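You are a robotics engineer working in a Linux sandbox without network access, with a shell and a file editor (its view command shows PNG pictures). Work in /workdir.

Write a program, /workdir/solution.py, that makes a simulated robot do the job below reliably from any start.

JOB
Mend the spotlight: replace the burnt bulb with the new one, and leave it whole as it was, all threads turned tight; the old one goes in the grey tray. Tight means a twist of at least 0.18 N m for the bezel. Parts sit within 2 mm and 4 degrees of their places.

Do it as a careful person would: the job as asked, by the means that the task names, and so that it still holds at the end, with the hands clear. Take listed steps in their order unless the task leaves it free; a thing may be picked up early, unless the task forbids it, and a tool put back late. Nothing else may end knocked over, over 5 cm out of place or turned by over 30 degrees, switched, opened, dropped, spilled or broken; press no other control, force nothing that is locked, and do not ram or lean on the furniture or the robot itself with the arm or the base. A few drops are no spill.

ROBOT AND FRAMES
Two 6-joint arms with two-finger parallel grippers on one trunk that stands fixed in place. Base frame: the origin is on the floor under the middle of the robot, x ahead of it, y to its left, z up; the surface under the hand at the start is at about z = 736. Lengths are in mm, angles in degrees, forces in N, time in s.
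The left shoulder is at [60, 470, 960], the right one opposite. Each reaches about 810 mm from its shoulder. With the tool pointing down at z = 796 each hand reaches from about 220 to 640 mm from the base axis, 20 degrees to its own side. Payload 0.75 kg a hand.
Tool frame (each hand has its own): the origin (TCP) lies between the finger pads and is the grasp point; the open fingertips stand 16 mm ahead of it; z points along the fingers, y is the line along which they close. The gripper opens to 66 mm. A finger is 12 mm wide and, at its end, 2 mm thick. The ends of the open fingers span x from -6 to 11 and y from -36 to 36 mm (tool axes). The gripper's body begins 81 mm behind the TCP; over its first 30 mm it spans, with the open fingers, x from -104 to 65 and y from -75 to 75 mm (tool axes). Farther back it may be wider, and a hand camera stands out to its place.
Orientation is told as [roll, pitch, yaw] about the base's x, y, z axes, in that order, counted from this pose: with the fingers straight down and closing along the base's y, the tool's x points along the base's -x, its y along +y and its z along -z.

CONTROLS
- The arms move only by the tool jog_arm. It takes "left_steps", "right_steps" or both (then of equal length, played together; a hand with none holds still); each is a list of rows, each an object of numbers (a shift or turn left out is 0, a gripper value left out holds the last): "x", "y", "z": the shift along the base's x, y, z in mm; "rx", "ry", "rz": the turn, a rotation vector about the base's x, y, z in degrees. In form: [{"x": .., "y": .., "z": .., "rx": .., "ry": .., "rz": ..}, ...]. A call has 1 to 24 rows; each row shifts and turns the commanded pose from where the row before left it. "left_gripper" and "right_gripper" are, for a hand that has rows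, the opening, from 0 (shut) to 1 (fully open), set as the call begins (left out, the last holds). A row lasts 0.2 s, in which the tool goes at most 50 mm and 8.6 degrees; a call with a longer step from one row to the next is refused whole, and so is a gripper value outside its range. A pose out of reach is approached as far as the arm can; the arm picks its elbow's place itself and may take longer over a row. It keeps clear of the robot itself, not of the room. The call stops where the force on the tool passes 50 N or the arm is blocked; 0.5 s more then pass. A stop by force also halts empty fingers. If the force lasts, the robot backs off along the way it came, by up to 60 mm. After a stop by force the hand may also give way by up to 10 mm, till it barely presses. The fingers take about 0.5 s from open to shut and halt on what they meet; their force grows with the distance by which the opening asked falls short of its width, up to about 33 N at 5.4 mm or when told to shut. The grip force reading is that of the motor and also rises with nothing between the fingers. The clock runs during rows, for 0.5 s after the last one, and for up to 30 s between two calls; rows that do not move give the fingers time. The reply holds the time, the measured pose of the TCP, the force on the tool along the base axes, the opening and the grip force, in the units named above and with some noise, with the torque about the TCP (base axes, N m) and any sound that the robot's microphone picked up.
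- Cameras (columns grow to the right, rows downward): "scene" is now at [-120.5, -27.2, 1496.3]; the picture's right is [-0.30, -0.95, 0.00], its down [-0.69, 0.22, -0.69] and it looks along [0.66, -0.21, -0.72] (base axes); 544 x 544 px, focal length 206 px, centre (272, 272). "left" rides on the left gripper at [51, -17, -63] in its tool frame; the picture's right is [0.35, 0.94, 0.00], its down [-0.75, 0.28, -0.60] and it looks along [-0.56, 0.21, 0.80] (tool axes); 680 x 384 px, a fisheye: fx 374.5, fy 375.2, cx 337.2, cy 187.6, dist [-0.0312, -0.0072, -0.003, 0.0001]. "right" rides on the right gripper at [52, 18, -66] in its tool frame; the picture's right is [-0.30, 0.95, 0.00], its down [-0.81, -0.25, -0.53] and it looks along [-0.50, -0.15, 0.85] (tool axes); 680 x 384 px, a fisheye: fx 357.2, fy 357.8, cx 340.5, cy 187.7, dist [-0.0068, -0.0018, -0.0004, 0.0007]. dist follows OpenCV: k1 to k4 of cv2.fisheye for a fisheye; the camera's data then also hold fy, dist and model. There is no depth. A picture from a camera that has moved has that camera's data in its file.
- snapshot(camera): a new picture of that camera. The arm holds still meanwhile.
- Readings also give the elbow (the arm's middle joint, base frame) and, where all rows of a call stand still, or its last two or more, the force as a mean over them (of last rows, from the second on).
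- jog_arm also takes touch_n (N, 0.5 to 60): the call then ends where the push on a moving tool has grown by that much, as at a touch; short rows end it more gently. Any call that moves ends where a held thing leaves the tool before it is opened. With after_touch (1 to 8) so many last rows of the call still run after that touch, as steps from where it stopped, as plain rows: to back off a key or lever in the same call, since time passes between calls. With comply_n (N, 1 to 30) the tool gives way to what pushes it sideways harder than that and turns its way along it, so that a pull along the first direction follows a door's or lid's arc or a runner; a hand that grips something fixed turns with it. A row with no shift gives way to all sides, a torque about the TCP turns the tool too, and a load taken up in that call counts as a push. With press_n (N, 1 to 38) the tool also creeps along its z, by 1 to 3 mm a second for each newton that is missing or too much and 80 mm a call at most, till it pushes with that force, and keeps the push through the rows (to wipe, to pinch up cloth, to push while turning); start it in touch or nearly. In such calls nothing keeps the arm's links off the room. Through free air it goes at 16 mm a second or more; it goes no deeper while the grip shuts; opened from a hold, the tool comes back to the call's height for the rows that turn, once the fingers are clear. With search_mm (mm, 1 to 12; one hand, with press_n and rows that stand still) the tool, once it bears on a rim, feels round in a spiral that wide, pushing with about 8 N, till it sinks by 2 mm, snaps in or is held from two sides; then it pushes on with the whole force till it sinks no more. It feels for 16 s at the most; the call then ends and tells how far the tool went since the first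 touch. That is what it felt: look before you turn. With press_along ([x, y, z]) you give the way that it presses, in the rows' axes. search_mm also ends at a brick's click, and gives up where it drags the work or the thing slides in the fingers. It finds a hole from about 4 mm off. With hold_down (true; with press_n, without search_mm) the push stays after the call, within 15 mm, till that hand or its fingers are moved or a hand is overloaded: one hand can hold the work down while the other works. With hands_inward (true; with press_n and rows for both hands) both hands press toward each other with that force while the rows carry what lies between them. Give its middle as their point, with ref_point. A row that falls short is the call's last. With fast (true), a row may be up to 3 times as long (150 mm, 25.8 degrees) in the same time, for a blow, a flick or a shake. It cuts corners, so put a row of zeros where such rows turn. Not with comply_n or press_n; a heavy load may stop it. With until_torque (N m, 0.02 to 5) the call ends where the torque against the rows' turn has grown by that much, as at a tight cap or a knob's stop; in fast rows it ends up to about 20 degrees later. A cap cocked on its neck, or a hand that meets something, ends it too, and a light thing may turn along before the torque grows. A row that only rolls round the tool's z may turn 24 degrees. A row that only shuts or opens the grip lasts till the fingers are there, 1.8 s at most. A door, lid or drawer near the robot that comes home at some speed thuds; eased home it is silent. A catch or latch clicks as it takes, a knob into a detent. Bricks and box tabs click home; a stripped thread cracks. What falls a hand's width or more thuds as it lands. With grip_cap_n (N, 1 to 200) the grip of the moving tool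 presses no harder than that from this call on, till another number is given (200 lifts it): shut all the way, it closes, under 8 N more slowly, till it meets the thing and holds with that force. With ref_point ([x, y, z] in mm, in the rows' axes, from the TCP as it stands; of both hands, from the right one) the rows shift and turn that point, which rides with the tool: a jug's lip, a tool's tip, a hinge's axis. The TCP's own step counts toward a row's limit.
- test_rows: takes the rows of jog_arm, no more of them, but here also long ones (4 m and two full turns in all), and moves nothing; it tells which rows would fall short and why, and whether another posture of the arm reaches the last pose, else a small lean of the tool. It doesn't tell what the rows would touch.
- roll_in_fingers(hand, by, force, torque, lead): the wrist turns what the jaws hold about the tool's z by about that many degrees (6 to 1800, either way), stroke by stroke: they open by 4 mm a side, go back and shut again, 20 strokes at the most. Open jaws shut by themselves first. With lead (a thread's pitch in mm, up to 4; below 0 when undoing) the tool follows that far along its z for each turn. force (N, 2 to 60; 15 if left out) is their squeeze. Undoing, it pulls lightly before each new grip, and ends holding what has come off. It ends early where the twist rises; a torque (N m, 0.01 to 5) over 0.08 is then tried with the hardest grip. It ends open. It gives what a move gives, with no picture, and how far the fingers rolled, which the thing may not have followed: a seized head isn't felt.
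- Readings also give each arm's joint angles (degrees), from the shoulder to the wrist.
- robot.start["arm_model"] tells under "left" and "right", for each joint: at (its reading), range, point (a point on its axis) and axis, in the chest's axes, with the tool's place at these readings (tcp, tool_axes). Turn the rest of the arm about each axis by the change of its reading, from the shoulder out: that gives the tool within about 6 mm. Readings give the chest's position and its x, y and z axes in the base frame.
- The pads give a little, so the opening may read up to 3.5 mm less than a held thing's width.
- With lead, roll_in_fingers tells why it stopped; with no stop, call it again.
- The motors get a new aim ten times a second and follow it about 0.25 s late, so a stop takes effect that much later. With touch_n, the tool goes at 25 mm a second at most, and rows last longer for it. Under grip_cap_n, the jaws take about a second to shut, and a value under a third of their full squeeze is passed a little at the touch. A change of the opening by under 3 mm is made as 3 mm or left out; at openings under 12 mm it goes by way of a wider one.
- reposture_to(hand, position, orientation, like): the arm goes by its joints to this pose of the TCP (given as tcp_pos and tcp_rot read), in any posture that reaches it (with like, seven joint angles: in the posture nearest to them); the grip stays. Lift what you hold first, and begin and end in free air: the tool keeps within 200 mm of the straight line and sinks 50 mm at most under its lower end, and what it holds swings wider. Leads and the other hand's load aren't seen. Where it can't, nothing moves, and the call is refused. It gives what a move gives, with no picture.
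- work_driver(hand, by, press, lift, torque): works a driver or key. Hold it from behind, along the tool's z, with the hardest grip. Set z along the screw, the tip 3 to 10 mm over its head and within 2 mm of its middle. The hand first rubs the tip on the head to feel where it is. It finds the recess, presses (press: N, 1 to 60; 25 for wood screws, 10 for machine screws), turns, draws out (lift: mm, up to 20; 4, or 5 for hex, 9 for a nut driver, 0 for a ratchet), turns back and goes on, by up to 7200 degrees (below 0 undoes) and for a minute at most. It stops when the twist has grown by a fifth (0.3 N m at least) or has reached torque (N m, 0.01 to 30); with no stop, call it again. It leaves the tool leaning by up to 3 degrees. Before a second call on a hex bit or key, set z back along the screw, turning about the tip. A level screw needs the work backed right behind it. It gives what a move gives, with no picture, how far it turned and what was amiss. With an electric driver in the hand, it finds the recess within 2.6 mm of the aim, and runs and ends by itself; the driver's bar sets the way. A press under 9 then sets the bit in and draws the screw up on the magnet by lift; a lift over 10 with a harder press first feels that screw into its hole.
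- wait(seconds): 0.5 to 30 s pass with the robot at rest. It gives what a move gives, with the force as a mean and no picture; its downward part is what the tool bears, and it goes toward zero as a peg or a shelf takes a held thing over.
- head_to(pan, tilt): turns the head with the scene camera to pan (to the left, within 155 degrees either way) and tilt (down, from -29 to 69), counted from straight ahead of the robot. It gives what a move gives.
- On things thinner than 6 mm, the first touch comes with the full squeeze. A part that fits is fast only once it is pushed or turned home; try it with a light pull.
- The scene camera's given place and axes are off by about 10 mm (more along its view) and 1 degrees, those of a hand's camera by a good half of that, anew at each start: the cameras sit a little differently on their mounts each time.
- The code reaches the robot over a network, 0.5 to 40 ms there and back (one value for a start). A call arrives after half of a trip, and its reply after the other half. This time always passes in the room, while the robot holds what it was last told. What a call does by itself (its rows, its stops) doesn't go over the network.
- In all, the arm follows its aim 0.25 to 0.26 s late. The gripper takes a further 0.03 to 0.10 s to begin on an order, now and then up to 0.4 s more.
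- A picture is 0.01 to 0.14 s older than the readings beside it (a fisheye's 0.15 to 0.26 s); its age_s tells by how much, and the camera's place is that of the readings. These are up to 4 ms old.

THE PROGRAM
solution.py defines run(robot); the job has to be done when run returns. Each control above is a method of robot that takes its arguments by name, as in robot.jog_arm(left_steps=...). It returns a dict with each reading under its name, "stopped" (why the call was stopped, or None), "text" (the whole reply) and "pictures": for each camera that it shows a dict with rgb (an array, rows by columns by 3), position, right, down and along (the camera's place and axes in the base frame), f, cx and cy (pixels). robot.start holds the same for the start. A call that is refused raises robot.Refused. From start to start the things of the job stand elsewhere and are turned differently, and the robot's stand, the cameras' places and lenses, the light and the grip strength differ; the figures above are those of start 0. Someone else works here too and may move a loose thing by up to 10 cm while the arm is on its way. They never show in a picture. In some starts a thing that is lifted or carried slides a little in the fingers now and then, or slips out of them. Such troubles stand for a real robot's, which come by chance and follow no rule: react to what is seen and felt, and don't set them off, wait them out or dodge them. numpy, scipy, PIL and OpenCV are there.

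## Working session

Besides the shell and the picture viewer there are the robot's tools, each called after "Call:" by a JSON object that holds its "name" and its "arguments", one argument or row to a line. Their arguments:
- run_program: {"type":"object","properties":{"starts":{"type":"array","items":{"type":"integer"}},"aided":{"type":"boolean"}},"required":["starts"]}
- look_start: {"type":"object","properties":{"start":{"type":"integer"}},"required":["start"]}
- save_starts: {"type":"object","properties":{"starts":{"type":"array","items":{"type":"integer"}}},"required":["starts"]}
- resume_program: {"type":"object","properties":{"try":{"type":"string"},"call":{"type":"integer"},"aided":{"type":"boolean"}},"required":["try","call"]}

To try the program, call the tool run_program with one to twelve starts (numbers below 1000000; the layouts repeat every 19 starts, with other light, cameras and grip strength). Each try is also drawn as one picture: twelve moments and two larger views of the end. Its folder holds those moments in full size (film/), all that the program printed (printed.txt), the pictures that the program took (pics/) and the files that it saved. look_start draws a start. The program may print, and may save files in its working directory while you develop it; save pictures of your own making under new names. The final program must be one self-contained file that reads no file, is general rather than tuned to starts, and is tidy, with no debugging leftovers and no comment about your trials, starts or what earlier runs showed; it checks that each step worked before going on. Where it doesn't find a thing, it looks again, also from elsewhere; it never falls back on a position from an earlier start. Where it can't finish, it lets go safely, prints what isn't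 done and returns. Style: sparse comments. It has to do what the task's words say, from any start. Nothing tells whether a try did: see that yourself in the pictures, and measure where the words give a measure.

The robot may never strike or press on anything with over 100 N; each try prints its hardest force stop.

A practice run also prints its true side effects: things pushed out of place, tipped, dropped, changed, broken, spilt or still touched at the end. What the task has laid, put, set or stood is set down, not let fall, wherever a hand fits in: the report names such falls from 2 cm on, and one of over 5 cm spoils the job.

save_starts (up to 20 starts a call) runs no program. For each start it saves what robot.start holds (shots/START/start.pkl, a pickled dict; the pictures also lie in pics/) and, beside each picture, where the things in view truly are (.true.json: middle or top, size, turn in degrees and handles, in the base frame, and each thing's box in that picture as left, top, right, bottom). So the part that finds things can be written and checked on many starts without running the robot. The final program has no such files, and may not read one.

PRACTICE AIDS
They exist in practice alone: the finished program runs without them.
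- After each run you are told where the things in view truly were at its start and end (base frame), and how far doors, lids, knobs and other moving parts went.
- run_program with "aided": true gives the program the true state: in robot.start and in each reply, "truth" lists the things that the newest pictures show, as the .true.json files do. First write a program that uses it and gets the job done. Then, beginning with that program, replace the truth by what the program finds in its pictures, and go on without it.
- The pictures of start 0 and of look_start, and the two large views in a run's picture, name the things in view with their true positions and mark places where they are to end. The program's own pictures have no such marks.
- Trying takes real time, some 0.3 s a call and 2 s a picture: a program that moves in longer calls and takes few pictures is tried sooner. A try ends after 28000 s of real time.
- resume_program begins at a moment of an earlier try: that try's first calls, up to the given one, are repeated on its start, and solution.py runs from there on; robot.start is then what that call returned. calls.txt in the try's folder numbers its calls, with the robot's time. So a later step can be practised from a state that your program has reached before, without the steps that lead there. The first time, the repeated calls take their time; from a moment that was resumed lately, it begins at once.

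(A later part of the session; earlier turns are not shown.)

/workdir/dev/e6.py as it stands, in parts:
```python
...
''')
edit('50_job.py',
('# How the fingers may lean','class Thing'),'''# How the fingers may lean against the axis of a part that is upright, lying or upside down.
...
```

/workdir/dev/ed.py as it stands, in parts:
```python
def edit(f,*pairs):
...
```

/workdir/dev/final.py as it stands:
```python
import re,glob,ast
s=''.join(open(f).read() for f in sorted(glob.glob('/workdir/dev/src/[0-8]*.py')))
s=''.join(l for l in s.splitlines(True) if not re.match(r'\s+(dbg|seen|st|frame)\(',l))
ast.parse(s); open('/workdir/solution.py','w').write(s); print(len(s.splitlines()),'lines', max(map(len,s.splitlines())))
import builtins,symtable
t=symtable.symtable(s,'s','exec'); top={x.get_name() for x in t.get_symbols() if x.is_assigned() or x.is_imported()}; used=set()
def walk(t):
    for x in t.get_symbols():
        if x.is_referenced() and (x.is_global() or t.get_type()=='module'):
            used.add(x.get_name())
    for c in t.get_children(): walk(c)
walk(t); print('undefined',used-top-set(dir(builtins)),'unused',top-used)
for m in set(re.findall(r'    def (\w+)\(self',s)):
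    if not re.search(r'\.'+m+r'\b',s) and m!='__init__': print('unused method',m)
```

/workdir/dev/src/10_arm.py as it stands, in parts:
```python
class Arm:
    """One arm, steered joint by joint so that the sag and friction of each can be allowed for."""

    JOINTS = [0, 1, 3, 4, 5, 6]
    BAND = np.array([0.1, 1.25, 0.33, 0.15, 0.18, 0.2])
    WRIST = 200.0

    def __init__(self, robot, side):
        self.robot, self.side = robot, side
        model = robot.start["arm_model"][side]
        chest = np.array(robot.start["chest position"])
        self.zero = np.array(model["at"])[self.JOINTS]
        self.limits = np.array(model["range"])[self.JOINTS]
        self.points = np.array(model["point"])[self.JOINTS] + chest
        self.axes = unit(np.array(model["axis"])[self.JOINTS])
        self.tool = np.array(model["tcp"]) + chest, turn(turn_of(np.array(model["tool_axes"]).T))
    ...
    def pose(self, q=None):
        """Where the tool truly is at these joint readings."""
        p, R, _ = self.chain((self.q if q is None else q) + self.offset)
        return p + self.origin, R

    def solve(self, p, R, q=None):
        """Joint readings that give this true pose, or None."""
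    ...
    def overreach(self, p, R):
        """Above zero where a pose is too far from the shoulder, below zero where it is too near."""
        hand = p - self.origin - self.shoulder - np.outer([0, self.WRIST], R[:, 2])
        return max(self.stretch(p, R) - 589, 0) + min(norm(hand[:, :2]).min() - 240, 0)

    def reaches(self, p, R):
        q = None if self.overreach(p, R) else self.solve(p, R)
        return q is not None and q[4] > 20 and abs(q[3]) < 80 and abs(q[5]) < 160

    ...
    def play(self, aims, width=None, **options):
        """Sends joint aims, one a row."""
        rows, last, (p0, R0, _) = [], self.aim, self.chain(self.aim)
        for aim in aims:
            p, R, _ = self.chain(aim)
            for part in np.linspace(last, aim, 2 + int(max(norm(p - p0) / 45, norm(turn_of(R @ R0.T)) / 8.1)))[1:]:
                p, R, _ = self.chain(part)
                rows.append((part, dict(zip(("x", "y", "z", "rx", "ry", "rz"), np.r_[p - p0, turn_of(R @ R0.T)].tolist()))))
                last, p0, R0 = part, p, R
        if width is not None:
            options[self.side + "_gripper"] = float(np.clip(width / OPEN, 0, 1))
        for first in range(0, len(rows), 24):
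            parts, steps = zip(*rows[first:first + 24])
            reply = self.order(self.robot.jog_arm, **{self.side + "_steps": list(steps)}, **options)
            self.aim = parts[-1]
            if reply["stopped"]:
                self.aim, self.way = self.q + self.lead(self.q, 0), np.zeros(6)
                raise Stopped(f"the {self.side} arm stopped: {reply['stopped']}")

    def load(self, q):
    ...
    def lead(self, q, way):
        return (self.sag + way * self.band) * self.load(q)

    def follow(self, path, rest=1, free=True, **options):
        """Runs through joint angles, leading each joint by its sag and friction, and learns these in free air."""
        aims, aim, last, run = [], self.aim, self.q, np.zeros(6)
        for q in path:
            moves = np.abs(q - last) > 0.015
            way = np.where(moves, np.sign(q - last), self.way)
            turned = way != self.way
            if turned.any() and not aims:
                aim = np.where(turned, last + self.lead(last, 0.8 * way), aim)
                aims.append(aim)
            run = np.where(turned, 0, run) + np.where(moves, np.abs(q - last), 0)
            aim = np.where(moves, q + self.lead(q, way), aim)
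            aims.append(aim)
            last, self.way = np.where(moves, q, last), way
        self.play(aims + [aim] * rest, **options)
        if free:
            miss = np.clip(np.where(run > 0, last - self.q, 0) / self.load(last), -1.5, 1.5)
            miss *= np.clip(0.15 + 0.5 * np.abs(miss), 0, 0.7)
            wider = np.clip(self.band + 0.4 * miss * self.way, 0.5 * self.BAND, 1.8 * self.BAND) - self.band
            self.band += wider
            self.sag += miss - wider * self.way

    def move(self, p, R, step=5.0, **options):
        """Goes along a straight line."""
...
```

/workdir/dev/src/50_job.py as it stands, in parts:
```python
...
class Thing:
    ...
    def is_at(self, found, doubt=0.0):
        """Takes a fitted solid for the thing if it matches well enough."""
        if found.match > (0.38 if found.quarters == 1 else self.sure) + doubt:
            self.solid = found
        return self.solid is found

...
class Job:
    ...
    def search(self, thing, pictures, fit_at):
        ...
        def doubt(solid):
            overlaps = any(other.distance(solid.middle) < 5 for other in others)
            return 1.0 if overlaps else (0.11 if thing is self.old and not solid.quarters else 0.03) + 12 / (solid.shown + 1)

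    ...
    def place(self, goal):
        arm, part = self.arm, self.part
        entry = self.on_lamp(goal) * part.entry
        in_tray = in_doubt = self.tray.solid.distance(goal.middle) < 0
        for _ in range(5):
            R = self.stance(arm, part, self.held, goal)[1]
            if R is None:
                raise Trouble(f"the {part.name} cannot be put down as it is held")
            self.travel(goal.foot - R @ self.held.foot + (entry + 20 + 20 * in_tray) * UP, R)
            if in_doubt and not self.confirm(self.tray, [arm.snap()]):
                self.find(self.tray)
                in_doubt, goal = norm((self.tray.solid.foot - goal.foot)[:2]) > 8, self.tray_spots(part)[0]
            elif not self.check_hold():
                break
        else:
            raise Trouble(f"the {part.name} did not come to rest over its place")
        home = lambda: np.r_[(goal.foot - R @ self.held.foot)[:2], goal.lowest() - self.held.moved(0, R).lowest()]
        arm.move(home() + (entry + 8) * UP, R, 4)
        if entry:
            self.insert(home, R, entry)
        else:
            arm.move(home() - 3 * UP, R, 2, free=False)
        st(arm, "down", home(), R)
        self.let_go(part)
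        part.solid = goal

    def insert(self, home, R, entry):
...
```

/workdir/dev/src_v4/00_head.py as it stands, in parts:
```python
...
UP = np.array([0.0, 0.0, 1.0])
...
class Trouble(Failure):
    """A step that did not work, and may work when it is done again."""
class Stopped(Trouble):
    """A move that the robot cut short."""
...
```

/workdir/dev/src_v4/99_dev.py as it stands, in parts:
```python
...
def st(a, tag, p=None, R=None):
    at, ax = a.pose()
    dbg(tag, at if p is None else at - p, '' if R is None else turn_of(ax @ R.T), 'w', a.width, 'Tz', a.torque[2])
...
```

```bash
cd /workdir/dev && python3 - <<'E'
from ed import edit
edit('10_arm.py',
'''    WRIST = 200.0
''','''    WRIST = 200.0
    CORNERS = np.array(list(itertools.product((-104, 65), (-75, 75), (-81,))))
''',
'''        q = None if self.overreach(p, R) else self.solve(p, R)
''','''        x, _, z = (p + self.CORNERS @ R.T).T
        meets_base = np.any((x < 225) & (z < 825))
        q = None if meets_base or self.overreach(p, R) else self.solve(p, R)
''',
'''        """Sends joint aims, one a row."""''','''        """Sends joint aims, one a row; gives whether the arm could go all the way."""''',
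'''            if reply["stopped"]:
                self.aim, self.way = self.q + self.lead(self.q, 0), np.zeros(6)
                raise Stopped(f"the {self.side} arm stopped: {reply['stopped']}")
''','''            if reply["stopped"] or "out of reach" in reply["text"]:
                self.aim, self.way = self.q + self.lead(self.q, 0), np.zeros(6)
                if reply["stopped"]:
                    raise Stopped(f"the {self.side} arm stopped: {reply['stopped']}")
                return False
        return True
''',
'''        self.play(aims + [aim] * rest, **options)
        if free:
''','''        if self.play(aims + [aim] * rest, **options) and free:
''')
edit('50_job.py',
'(0.38 if found.quarters == 1 else self.sure)','(0.29 if found.quarters == 1 else self.sure)',
'(0.11 if thing is self.old and not solid.quarters else 0.03)','(0.12 if thing is self.old or solid.quarters else 0.03)',
'''            arm.move(home() - 3 * UP, R, 2, free=False)
        st(arm, "down", home(), R)
''','''            arm.move(home() - 3 * UP, R, 2, free=False)
        st(arm, "down", home(), R)
        if arm.pose()[0][2] > home()[2] + entry + 12:
            raise Trouble(f"the {part.name} did not get down to its place")
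''')
E
cat x_slip.py; python3 rep.py 028 | grep -v "^   sear\|lamp lift\|^   \[" | cut -c1-260 | awk '/^==/{b=$0;p=0;next} /EMULATED.*reflector/{print b;p=1} p'
```

```text
import random
SLIP = dict(carry=random.SystemRandom().choice([0, 1, 2, 3, 4, 5]), far=random.SystemRandom().choice([15, 25, 35, 50, 80, 130]), count=-1, gone=0.0, last=None)
_play = Arm.play
def _slipping(self, aims, width=None, **options):
    job = TAP.job
    if job and job.part and SLIP['carry'] is not None:
        if job.source is not SLIP['last']:
            SLIP.update(last=job.source, count=SLIP['count'] + 1, gone=-12.0)
        if SLIP['count'] == SLIP['carry']:
            at = self.chain(self.aim)[0]
            for i, aim in enumerate(aims):
                p = self.chain(aim)[0]; SLIP['gone'] += norm(p - at); at = p
                if SLIP['gone'] > SLIP['far']:
                    SLIP['carry'] = None
                    _play(self, aims[:i + 1])
                    print('EMULATED slip', job.part.name, SLIP['count'], SLIP['far'], job.held.moved(*self.pose()).foot - job.source.foot)
                    _play(self, (aims[i + 1:] + [aims[-1]] * 3)[:3], self.width + 8)
                    _play(self, [self.aim] * 3, 0)
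                    raise Stopped('the held thing left the tool')
    _play(self, aims, width, **options)
Arm.play = _slipping
== 028_start208 371
   #249 PRINT EMULATED slip reflector 1 50 [-12.4 -23.7  26.1]
   #251 PRINT Trying again: the held thing left the tool
   #366 PRINT Giving up: the reflector was not found. Not done: opening the lamp, putting the burnt bulb in the tray, fitting the new bulb, closing the lamp tight, checking the tray.
  events: 250 reflector moved [-176. -209.  -80.] tilt 77; 250 lens moved [ -38. -110. -113.] tilt 180
   final bez[-112.    9.  -41.] ref[-140. -301.  -55.] len[ -50. -134.  -87.] new[  -1. -110.  -43.] old [  82. -122.   44.]
== 028_start210 727
   #286 PRINT EMULATED slip reflector 1 130 [-16.   95.9  27.4]
   #288 PRINT Trying again: the held thing left the tool
   #722 PRINT The spotlight is mended.
  events: 287 reflector moved [  0.   1. -81.] tilt 0; 287 lens moved [  0.   1. -81.] tilt 0; 424 bezel moved [47. 79.  0.] tilt 0
   final bez[0. 0. 0.] ref[0. 0. 0.] len[0. 0. 0.] new[-1.  0.  0.] old [0. 1. 4.]
== 028_start213 667
   #234 PRINT EMULATED slip reflector 1 50 [-1.6 -2.8 37.4]
   #236 PRINT Trying again: the held thing left the tool
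   #663 PRINT The spotlight is mended.
  events: 235 reflector moved [  2.   3. -37.] tilt 0; 235 lens moved [  2.   4. -37.] tilt 0
   final bez[ 0.  0. -1.] ref[-1.  0.  0.] len[-2. -1.  0.] new[0. 0. 0.] old [ 0. -1.  4.]
== 028_start214 738
   #443 PRINT EMULATED slip reflector 4 25 [-2.4  0.2 16.7]
   #445 PRINT Trying again: the held thing left the tool
   #734 PRINT The spotlight is mended.
  events: 444 reflector moved [ -4.   3. -16.] tilt 0; 444 lens moved [ -4.   3. -17.] tilt 0
   final bez[0. 0. 0.] ref[0. 0. 0.] len[0. 0. 0.] new[0. 0. 0.] old [1. 2. 3.]
```

```bash
cd /workdir/dev && python3 final.py && wc -l /workdir/solution.py && sed -n 1,420p /workdir/solution.py
```

```text
1519 lines 144
undefined set() unused {'run'}
1519 /workdir/solution.py
"""Mends the spotlight: opens it, swaps the bulb and closes it again."""
import functools
import itertools
from contextlib import suppress

import cv2
import numpy as np
from scipy import ndimage, sparse, spatial
from scipy.spatial.transform import Rotation

UP = np.array([0.0, 0.0, 1.0])
LEVEL = np.eye(3)
FINGERS_DOWN = np.diag([-1.0, 1.0, -1.0])
OPEN = 66.0
TIP = 15.4
TABLE_ABOUT = 736.0
GLARE = np.log(258)


class Failure(Exception):
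    """The job cannot go on."""


class Trouble(Failure):
    """A step that did not work, and may work when it is done again."""


class Stopped(Trouble):
    """A move that the robot cut short."""


def turn(vector):
    return Rotation.from_rotvec(np.asarray(vector, float), degrees=True).as_matrix()


def turn_of(matrix):
    return Rotation.from_matrix(matrix).as_rotvec(degrees=True)


def norm(v):
    return np.linalg.norm(v, axis=-1)


def unit(v):
    return v / (norm(v)[..., None] + 1e-12)


def angle(a, b):
    return np.degrees(np.arctan2(norm(np.cross(a, b)), np.sum(a * b, -1)))


def swing(a, b):
    """The shortest turn from direction a to direction b."""
    axis = np.cross(a, b)
    return turn(angle(a, b) * unit(axis if norm(axis) > 1e-9 else np.cross(a, [0.6, 0.8, 0.0])))


def wrap(degrees):
    return (degrees + 180) % 360 - 180


def heading(degrees):
    a = np.radians(degrees)
    return np.stack([np.cos(a), np.sin(a), 0 * a], -1)


def bearing_of(v):
    return np.degrees(np.arctan2(v[1], v[0]))


def facing(yaw, lean=0.0, roll=0.0):
    """Tool axes with the camera looking toward yaw and the fingers leaning that way."""
    return turn([0, 0, yaw]) @ turn([0, -lean, 0]) @ turn([roll, 0, 0]) @ FINGERS_DOWN



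class Arm:
    """One arm, steered joint by joint so that the sag and friction of each can be allowed for."""

    JOINTS = [0, 1, 3, 4, 5, 6]
    BAND = np.array([0.1, 1.25, 0.33, 0.15, 0.18, 0.2])
    WRIST = 200.0
    CORNERS = np.array(list(itertools.product((-104, 65), (-75, 75), (-81,))))

    def __init__(self, robot, side):
        self.robot, self.side = robot, side
        model = robot.start["arm_model"][side]
        chest = np.array(robot.start["chest position"])
        self.zero = np.array(model["at"])[self.JOINTS]
        self.limits = np.array(model["range"])[self.JOINTS]
        self.points = np.array(model["point"])[self.JOINTS] + chest
        self.axes = unit(np.array(model["axis"])[self.JOINTS])
        self.tool = np.array(model["tcp"]) + chest, turn(turn_of(np.array(model["tool_axes"]).T))
        self.points[5], self.axes[5] = self.tool[0], self.tool[1][:, 2] * np.sign(self.axes[5] @ self.tool[1][:, 2])
        self.shoulder = self.points[1]
        self.hand = np.sign(self.shoulder[1])
        self.offset, self.origin = np.zeros(6), np.zeros(3)
        self.band, self.sag, self.way = self.BAND.copy(), np.array([0, -1.2, 0, 0, 0, 0.0]), np.zeros(6)
        self.read(robot.start)
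        self.aim = self.q.copy()
        place, axes = Picture(robot.start["pictures"][side]).told
        self.mount = self.given_mount = (place - self.told[0]) @ self.told[1], self.told[1].T @ axes

    def chain(self, q):
        """TCP, tool axes and Jacobian (per degree) at these joint angles."""
        R, t, axes, points = LEVEL, np.zeros(3), [], []
        for axis, point, change in zip(self.axes, self.points, np.radians(q - self.zero)):
            axes.append(R @ axis)
            points.append(R @ point + t)
            Q = cv2.Rodrigues(axis * change)[0]
            t, R = t + R @ (point - Q @ point), R @ Q
        p, axes = R @ self.tool[0] + t, np.array(axes)
        return p, R @ self.tool[1], np.vstack([np.radians(np.cross(axes, p - points)).T, axes.T])

    def pose(self, q=None):
        """Where the tool truly is at these joint readings."""
        p, R, _ = self.chain((self.q if q is None else q) + self.offset)
        return p + self.origin, R

    def solve(self, p, R, q=None):
        """Joint readings that give this true pose, or None."""
        if q is None:
            q = [-self.hand * self.bearing(p), 40, 65, 0, 70, self.hand * wrap(bearing_of(-R[:, 0]) - self.bearing(p))]
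        q = np.array(q)
        for _ in range(40):
            at, axes, J = self.chain(q + self.offset)
            error = np.r_[p - self.origin - at, turn_of(R @ axes.T)]
            if np.abs(error).max() < 0.005:
                inside = (q > self.limits[:, 0] + 3) & (q < self.limits[:, 1] - 3)
                return q if inside.all() else None
            step = np.linalg.solve(J.T @ J + 1e-4 * np.eye(6), J.T @ error)
            q += step * min(1, 15 / np.abs(step).max())
            q[2] = max(q[2], 22.0)
        return None

    def stretch(self, p, R):
        return norm(p - self.origin - self.WRIST * R[:, 2] - self.shoulder)

    def overreach(self, p, R):
        """Above zero where a pose is too far from the shoulder, below zero where it is too near."""
        hand = p - self.origin - self.shoulder - np.outer([0, self.WRIST], R[:, 2])
        return max(self.stretch(p, R) - 589, 0) + min(norm(hand[:, :2]).min() - 240, 0)

    def reaches(self, p, R):
        x, _, z = (p + self.CORNERS @ R.T).T
        meets_base = np.any((x < 225) & (z < 825))
        q = None if meets_base or self.overreach(p, R) else self.solve(p, R)
        return q is not None and q[4] > 20 and abs(q[3]) < 80 and abs(q[5]) < 160

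    def bearing(self, p):
        return bearing_of(p - self.origin - self.shoulder)

    def within_reach(self, p, R):
        """The point moved toward or away from the shoulder till the arm reaches it."""
        for _ in range(200):
            beyond = self.overreach(p, R)
            if not beyond:
                break
            p = p - 2 * np.sign(beyond) * heading(self.bearing(p - self.WRIST * R[:, 2]))
        return p

    def angles_at(self, q, p, R):
        """Sharpens the coarsely read joint angles by a finely read pose."""
        at, axes, J = self.chain(q)
        return q + np.linalg.lstsq(np.vstack([J, np.eye(6)]), np.r_[p - at, turn_of(R @ axes.T), np.zeros(6)], rcond=None)[0]

    def read(self, reply):
        names = "joint angles", "tcp_pos", "tcp_rot", "width", "ft_torque"
        q, p, angles, self.width, self.torque = (np.array(reply[f"{self.side}_{name}"], float) for name in names)
        self.told = p, Rotation.from_euler("xyz", angles, degrees=True).as_matrix() @ FINGERS_DOWN
        self.q = self.angles_at(q[self.JOINTS], *self.told)

    def twist(self):
        return -self.torque @ self.told[1][:, 2]

    def order(self, control, **arguments):
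        try:
            reply = control(**arguments)
        except self.robot.Refused as refusal:
            raise Trouble(f"the {self.side} arm refused a move: {refusal}") from refusal
        self.read(reply)
        return reply

    def play(self, aims, width=None, **options):
        """Sends joint aims, one a row; gives whether the arm could go all the way."""
        rows, last, (p0, R0, _) = [], self.aim, self.chain(self.aim)
        for aim in aims:
            p, R, _ = self.chain(aim)
            for part in np.linspace(last, aim, 2 + int(max(norm(p - p0) / 45, norm(turn_of(R @ R0.T)) / 8.1)))[1:]:
                p, R, _ = self.chain(part)
                rows.append((part, dict(zip(("x", "y", "z", "rx", "ry", "rz"), np.r_[p - p0, turn_of(R @ R0.T)].tolist()))))
                last, p0, R0 = part, p, R
        if width is not None:
            options[self.side + "_gripper"] = float(np.clip(width / OPEN, 0, 1))
        for first in range(0, len(rows), 24):
            parts, steps = zip(*rows[first:first + 24])
            reply = self.order(self.robot.jog_arm, **{self.side + "_steps": list(steps)}, **options)
            self.aim = parts[-1]
            if reply["stopped"] or "out of reach" in reply["text"]:
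                self.aim, self.way = self.q + self.lead(self.q, 0), np.zeros(6)
                if reply["stopped"]:
                    raise Stopped(f"the {self.side} arm stopped: {reply['stopped']}")
                return False
        return True

    def load(self, q):
        p, R, _ = self.chain(q)
        return np.array([1, (200 + norm((p - self.WRIST * R[:, 2] - self.shoulder)[:2])) / 700, 1, 1, 1, 1])

    def lead(self, q, way):
        return (self.sag + way * self.band) * self.load(q)

    def follow(self, path, rest=1, free=True, **options):
        """Runs through joint angles, leading each joint by its sag and friction, and learns these in free air."""
        aims, aim, last, run = [], self.aim, self.q, np.zeros(6)
        for q in path:
            moves = np.abs(q - last) > 0.015
            way = np.where(moves, np.sign(q - last), self.way)
            turned = way != self.way
            if turned.any() and not aims:
                aim = np.where(turned, last + self.lead(last, 0.8 * way), aim)
                aims.append(aim)
            run = np.where(turned, 0, run) + np.where(moves, np.abs(q - last), 0)
            aim = np.where(moves, q + self.lead(q, way), aim)
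            aims.append(aim)
            last, self.way = np.where(moves, q, last), way
        if self.play(aims + [aim] * rest, **options) and free:
            miss = np.clip(np.where(run > 0, last - self.q, 0) / self.load(last), -1.5, 1.5)
            miss *= np.clip(0.15 + 0.5 * np.abs(miss), 0, 0.7)
            wider = np.clip(self.band + 0.4 * miss * self.way, 0.5 * self.BAND, 1.8 * self.BAND) - self.band
            self.band += wider
            self.sag += miss - wider * self.way

    def move(self, p, R, step=5.0, **options):
        """Goes along a straight line."""
        p0, R0 = self.pose()
        rotation, path = turn_of(R @ R0.T), [self.q]
        for part in np.linspace(0, 1, 2 + int(max(norm(p - p0) / step, norm(rotation) / 7)))[1:]:
            path.append(self.solve(p0 + part * (p - p0), turn(part * rotation) @ R0, path[-1]))
            if path[-1] is None:
                raise Trouble(f"the {self.side} arm does not reach")
        self.follow(path[1:], **options)

    def nudge(self, p, R, **options):
        """One short step toward a pose, reversing only the joints that have to."""
        (at, axes), weight = self.pose(), np.array([1, 1, 0.4, 0.9, 0.9, 0.5])
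        A, b = self.chain(self.q + self.offset)[2] * weight[:, None], np.r_[p - at, turn_of(R @ axes.T)] * weight

        def cost(step):
            unsure = (step != 0) * np.where(step * self.way > 0, 0.02, 0.03 + 0.08 * self.band)
            return norm(A @ step - b) ** 2 + 0.02 * step @ step + np.sum((norm(A.T) * unsure) ** 2)

        choices = (A * used for used in itertools.product((0, 1), repeat=6))
        self.follow([self.q + min((np.linalg.solve(B.T @ B + 0.02 * np.eye(6), B.T @ b) for B in choices), key=cost)], **options)

    def settle(self, p, R, within=0.6):
        sag = self.sag.copy()
        for nudges in range(8):
            at, axes = self.pose()
            if norm((p - at)[:2]) < within and abs(p[2] - at[2]) < 2.5 * within and norm(turn_of(R @ axes.T)) < 0.6 + within:
                return
            if nudges > 2 and at[2] > p[2] + 4:
                self.sag = sag
                raise Trouble(f"the {self.side} hand came down on something")
            self.nudge(p, R)

    def relax(self):
        """Takes the pull off all joints, so that the hand stays where it is when it lets go."""
        self.way = np.zeros(6)
        self.play([self.q + self.lead(self.q, self.way)])

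    def grip(self, width):
        self.play([self.aim] * 3, width)

    def snap(self):
        self.play([self.aim])
        return Picture(self.robot.snapshot(camera=self.side)["pictures"][self.side], self)

    def reposture(self, q):
        """Goes to joint angles in a way that leaves the robot's commanded pose exactly known."""
        p, R, _ = self.chain(q)
        angles = Rotation.from_matrix(R @ FINGERS_DOWN).as_euler("xyz", degrees=True)
        self.order(self.robot.reposture_to, hand=self.side, position=p.tolist(), orientation=angles.tolist(), like=np.insert(q, 2, 0).tolist())
        self.aim, self.way = q.copy(), np.zeros(6)

    def anchor(self):
        """Clears the drift that the robot's commanded pose gathers over many rows."""
        with suppress(Trouble):
            self.reposture(self.q + self.lead(self.q, 0))

    def park(self):
        self.reposture(self.solve(np.array([300, 380 * self.hand, 1050]), facing(-20 * self.hand)))


def sample(image, pixels):
    flat = pixels.reshape(-1, 2).astype(np.float32)
    count = len(flat)
    flat = np.resize(flat, (count // 1000 + 1, 1000, 2))
    values = cv2.remap(image, flat, None, cv2.INTER_LINEAR, borderMode=cv2.BORDER_REPLICATE)
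    return values.reshape((-1,) + image.shape[2:])[:count].reshape(pixels.shape[:-1] + image.shape[2:])


def finger_edges(width):
    """The three edges that outline each fingertip in the hand camera, in tool axes."""
    far, near = np.array([-1.7, width / 2, TIP]), np.array([8.3, width / 2, TIP])
    outer = near + [0, 1.6, 0]
    edges = np.array([(far + [-6.6, 0, -30], far), (far, near), (outer, outer + [6.1, 12.8, -30])])
    return np.array([edges, edges[:, ::-1] * [1, -1, 1]])


class Picture:
    """A picture with the means to go between its pixels and the room."""

    def __init__(self, data, arm=None):
        self.rgb, self.arm = np.ascontiguousarray(data["rgb"], np.uint8), arm
        self.size = np.array(self.rgb.shape[1::-1])
        self.focal = np.array([data["f"], data.get("fy", data["f"])], float)
        self.centre = np.array([data["cx"], data["cy"]], float)
        self.bend = np.r_[np.array(data["dist"])[::-1], 1] if data.get("model") == "fisheye" else None
        self.told = np.array(data["position"], float), turn(turn_of(np.array([data[k] for k in ("right", "down", "along")]).T))
        if arm:
            tool = self.told[1] @ arm.given_mount[1].T
            self.q, self.width = arm.angles_at(arm.q, self.told[0] - tool @ arm.given_mount[0], tool), arm.width
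        self.soft = cv2.GaussianBlur(self.rgb.astype(np.float32), (0, 0), 0.8)
        self.locate()

    def locate(self):
        self.place, self.axes = self.told
        if self.arm:
            self.tcp, self.tool = self.arm.pose(self.q)
            self.place, self.axes = self.tcp + self.tool @ self.arm.mount[0], self.tool @ self.arm.mount[1]

    def lens(self, local):
        if self.bend is None:
            return self.centre + self.focal * local[..., :2] / np.maximum(local[..., 2:], 1e-3)
        side = norm(local[..., :2]) + 1e-9
        theta = np.minimum(np.arctan2(side, local[..., 2]), 1.45)
        return self.centre + self.focal * local[..., :2] * (theta * np.polyval(self.bend, theta ** 2) / side)[..., None]

    def sight(self, pixels):
        flat = (pixels - self.centre) / self.focal
        side = norm(flat)[..., None] + 1e-9
        theta = np.arctan(side)
        if self.bend is not None:
            for _ in range(12):
                theta = side / np.polyval(self.bend, theta ** 2)
        return np.concatenate([flat / side * np.sin(theta), np.cos(theta)], -1)

    def project(self, points):
        return self.lens((points - self.place) @ self.axes)

    def shows(self, points, margin=5.0):
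        """Which points lie inside the picture and are not behind a finger."""
        pixels = self.project(points)
        seen = ((pixels > margin) & (pixels < self.size - 1 - margin)).all(-1)
        if self.arm:
            seen &= norm((pixels - self.centre) / self.focal) < 1.0
            eye, local = self.arm.mount[0], (points - self.tcp) @ self.tool
            rays = unit(local - eye)
            for edges in finger_edges(self.width):
                normals = unit(np.cross(edges[:, 0] - eye, edges[:, 1] - eye))
                covered = (rays @ normals.T > -margin / self.focal[0]).all(-1)
                seen &= ~covered | (np.abs(local[..., 1]) < self.width / 2 - 0.5) & (local[..., 2] < TIP)
        return seen


def fit_fingers(pictures, mount, spread):
    """Corrects the camera's mount by the outline of the fingers; gives the correction and its weight."""
    picture = pictures[0]
    bright = np.array([p.soft.max(2) for p in pictures])
    mean = bright.mean(0)
    high = np.percentile(bright, 75, axis=0)
    dark = (high < np.percentile(high, 12) + 45).astype(np.float32)
    edges = finger_edges(picture.width).reshape(-1, 2, 3)
    along = np.linspace(0.15, 0.85, 10)[:, None, None]
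    points = (edges[:, 0] + along * (edges[:, 1] - edges[:, 0])).reshape(-1, 3)
    tangents = np.tile(unit(edges[:, 1] - edges[:, 0]), (10, 1))

    def outline(change, points=points):
        return picture.lens((points - mount[0] - change[:3]) @ turn(change[3:]) @ mount[1])

    def outward(change):
        return unit(outline(change, points + 0.1 * tangents) - outline(change))[:, ::-1] * [1, -1]

    shifts = np.array(list(itertools.product(np.arange(-18, 18.1, 1.5), repeat=3)))
    pixels, normals = picture.lens((points - mount[0] - shifts[:, None]) @ mount[1]), outward(np.zeros(6))
    blurred = cv2.GaussianBlur(dark, (0, 0), 3)
    contrast = (sample(blurred, pixels - 5 * normals) - sample(blurred, pixels + 5 * normals)).mean(1)
    change = np.r_[shifts[contrast.argmax()], 0, 0, 0]
    for reach in (9, 6, 4, 3):
        pixels, normals, steps = outline(change), outward(change), np.arange(-reach, reach + 0.01, 0.1)
        line = pixels[:, None] + steps[:, None] * normals[:, None]
        off = steps[(sample(mean, line + normals[:, None]) - sample(mean, line - normals[:, None])).argmax(1)]
        weight = 0.3 / (1 + (3 * off / reach) ** 2) ** 2
        J = np.array([np.sum((outline(change + d) - pixels) * normals, 1) / 0.01 for d in 0.01 * np.eye(6)]).T
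        information = J.T * weight @ J
        change += np.linalg.solve(information + np.diag(spread ** -2), J.T * weight @ off - change / spread ** 2)
    if np.median(np.abs(off)) > 1.2:
        raise Trouble("the fingers were not made out in the hand camera")
    return change, information, dark


def match_features(pictures, hidden):
    """Features followed through the pictures: the picture, track and ray of each sighting."""
    sift, found = cv2.SIFT_create(1500, contrastThreshold=0.02, enable_precise_upscale=True), []
    for picture in pictures:
        keys, looks = sift.detectAndCompute(cv2.cvtColor(picture.rgb, cv2.COLOR_RGB2GRAY), (~hidden).astype(np.uint8))
        small = [i for i, key in enumerate(keys) if key.size < 12]
        if len(small) < 30:
            found.append((np.zeros((0, 3)), np.zeros((0, 128))))
        else:
            found.append((picture.sight(np.array([keys[i].pt for i in small])), unit(np.sqrt(looks[small]))))
    first, links = np.cumsum([0] + [len(rays) for rays, _ in found]), []
    for i, j in itertools.combinations(np.nonzero(np.diff(first))[0], 2):
        apart = 1 - found[i][1] @ found[j][1].T
        nearest, two = apart.argmin(1), np.partition(apart, 1, 1)
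        a = np.nonzero((two[:, 0] < 0.6 * two[:, 1]) & (apart.argmin(0)[nearest] == np.arange(len(nearest))))[0]
        if len(a) < 18:
            continue
        u, v = found[i][0][a], found[j][0][nearest[a]]
```

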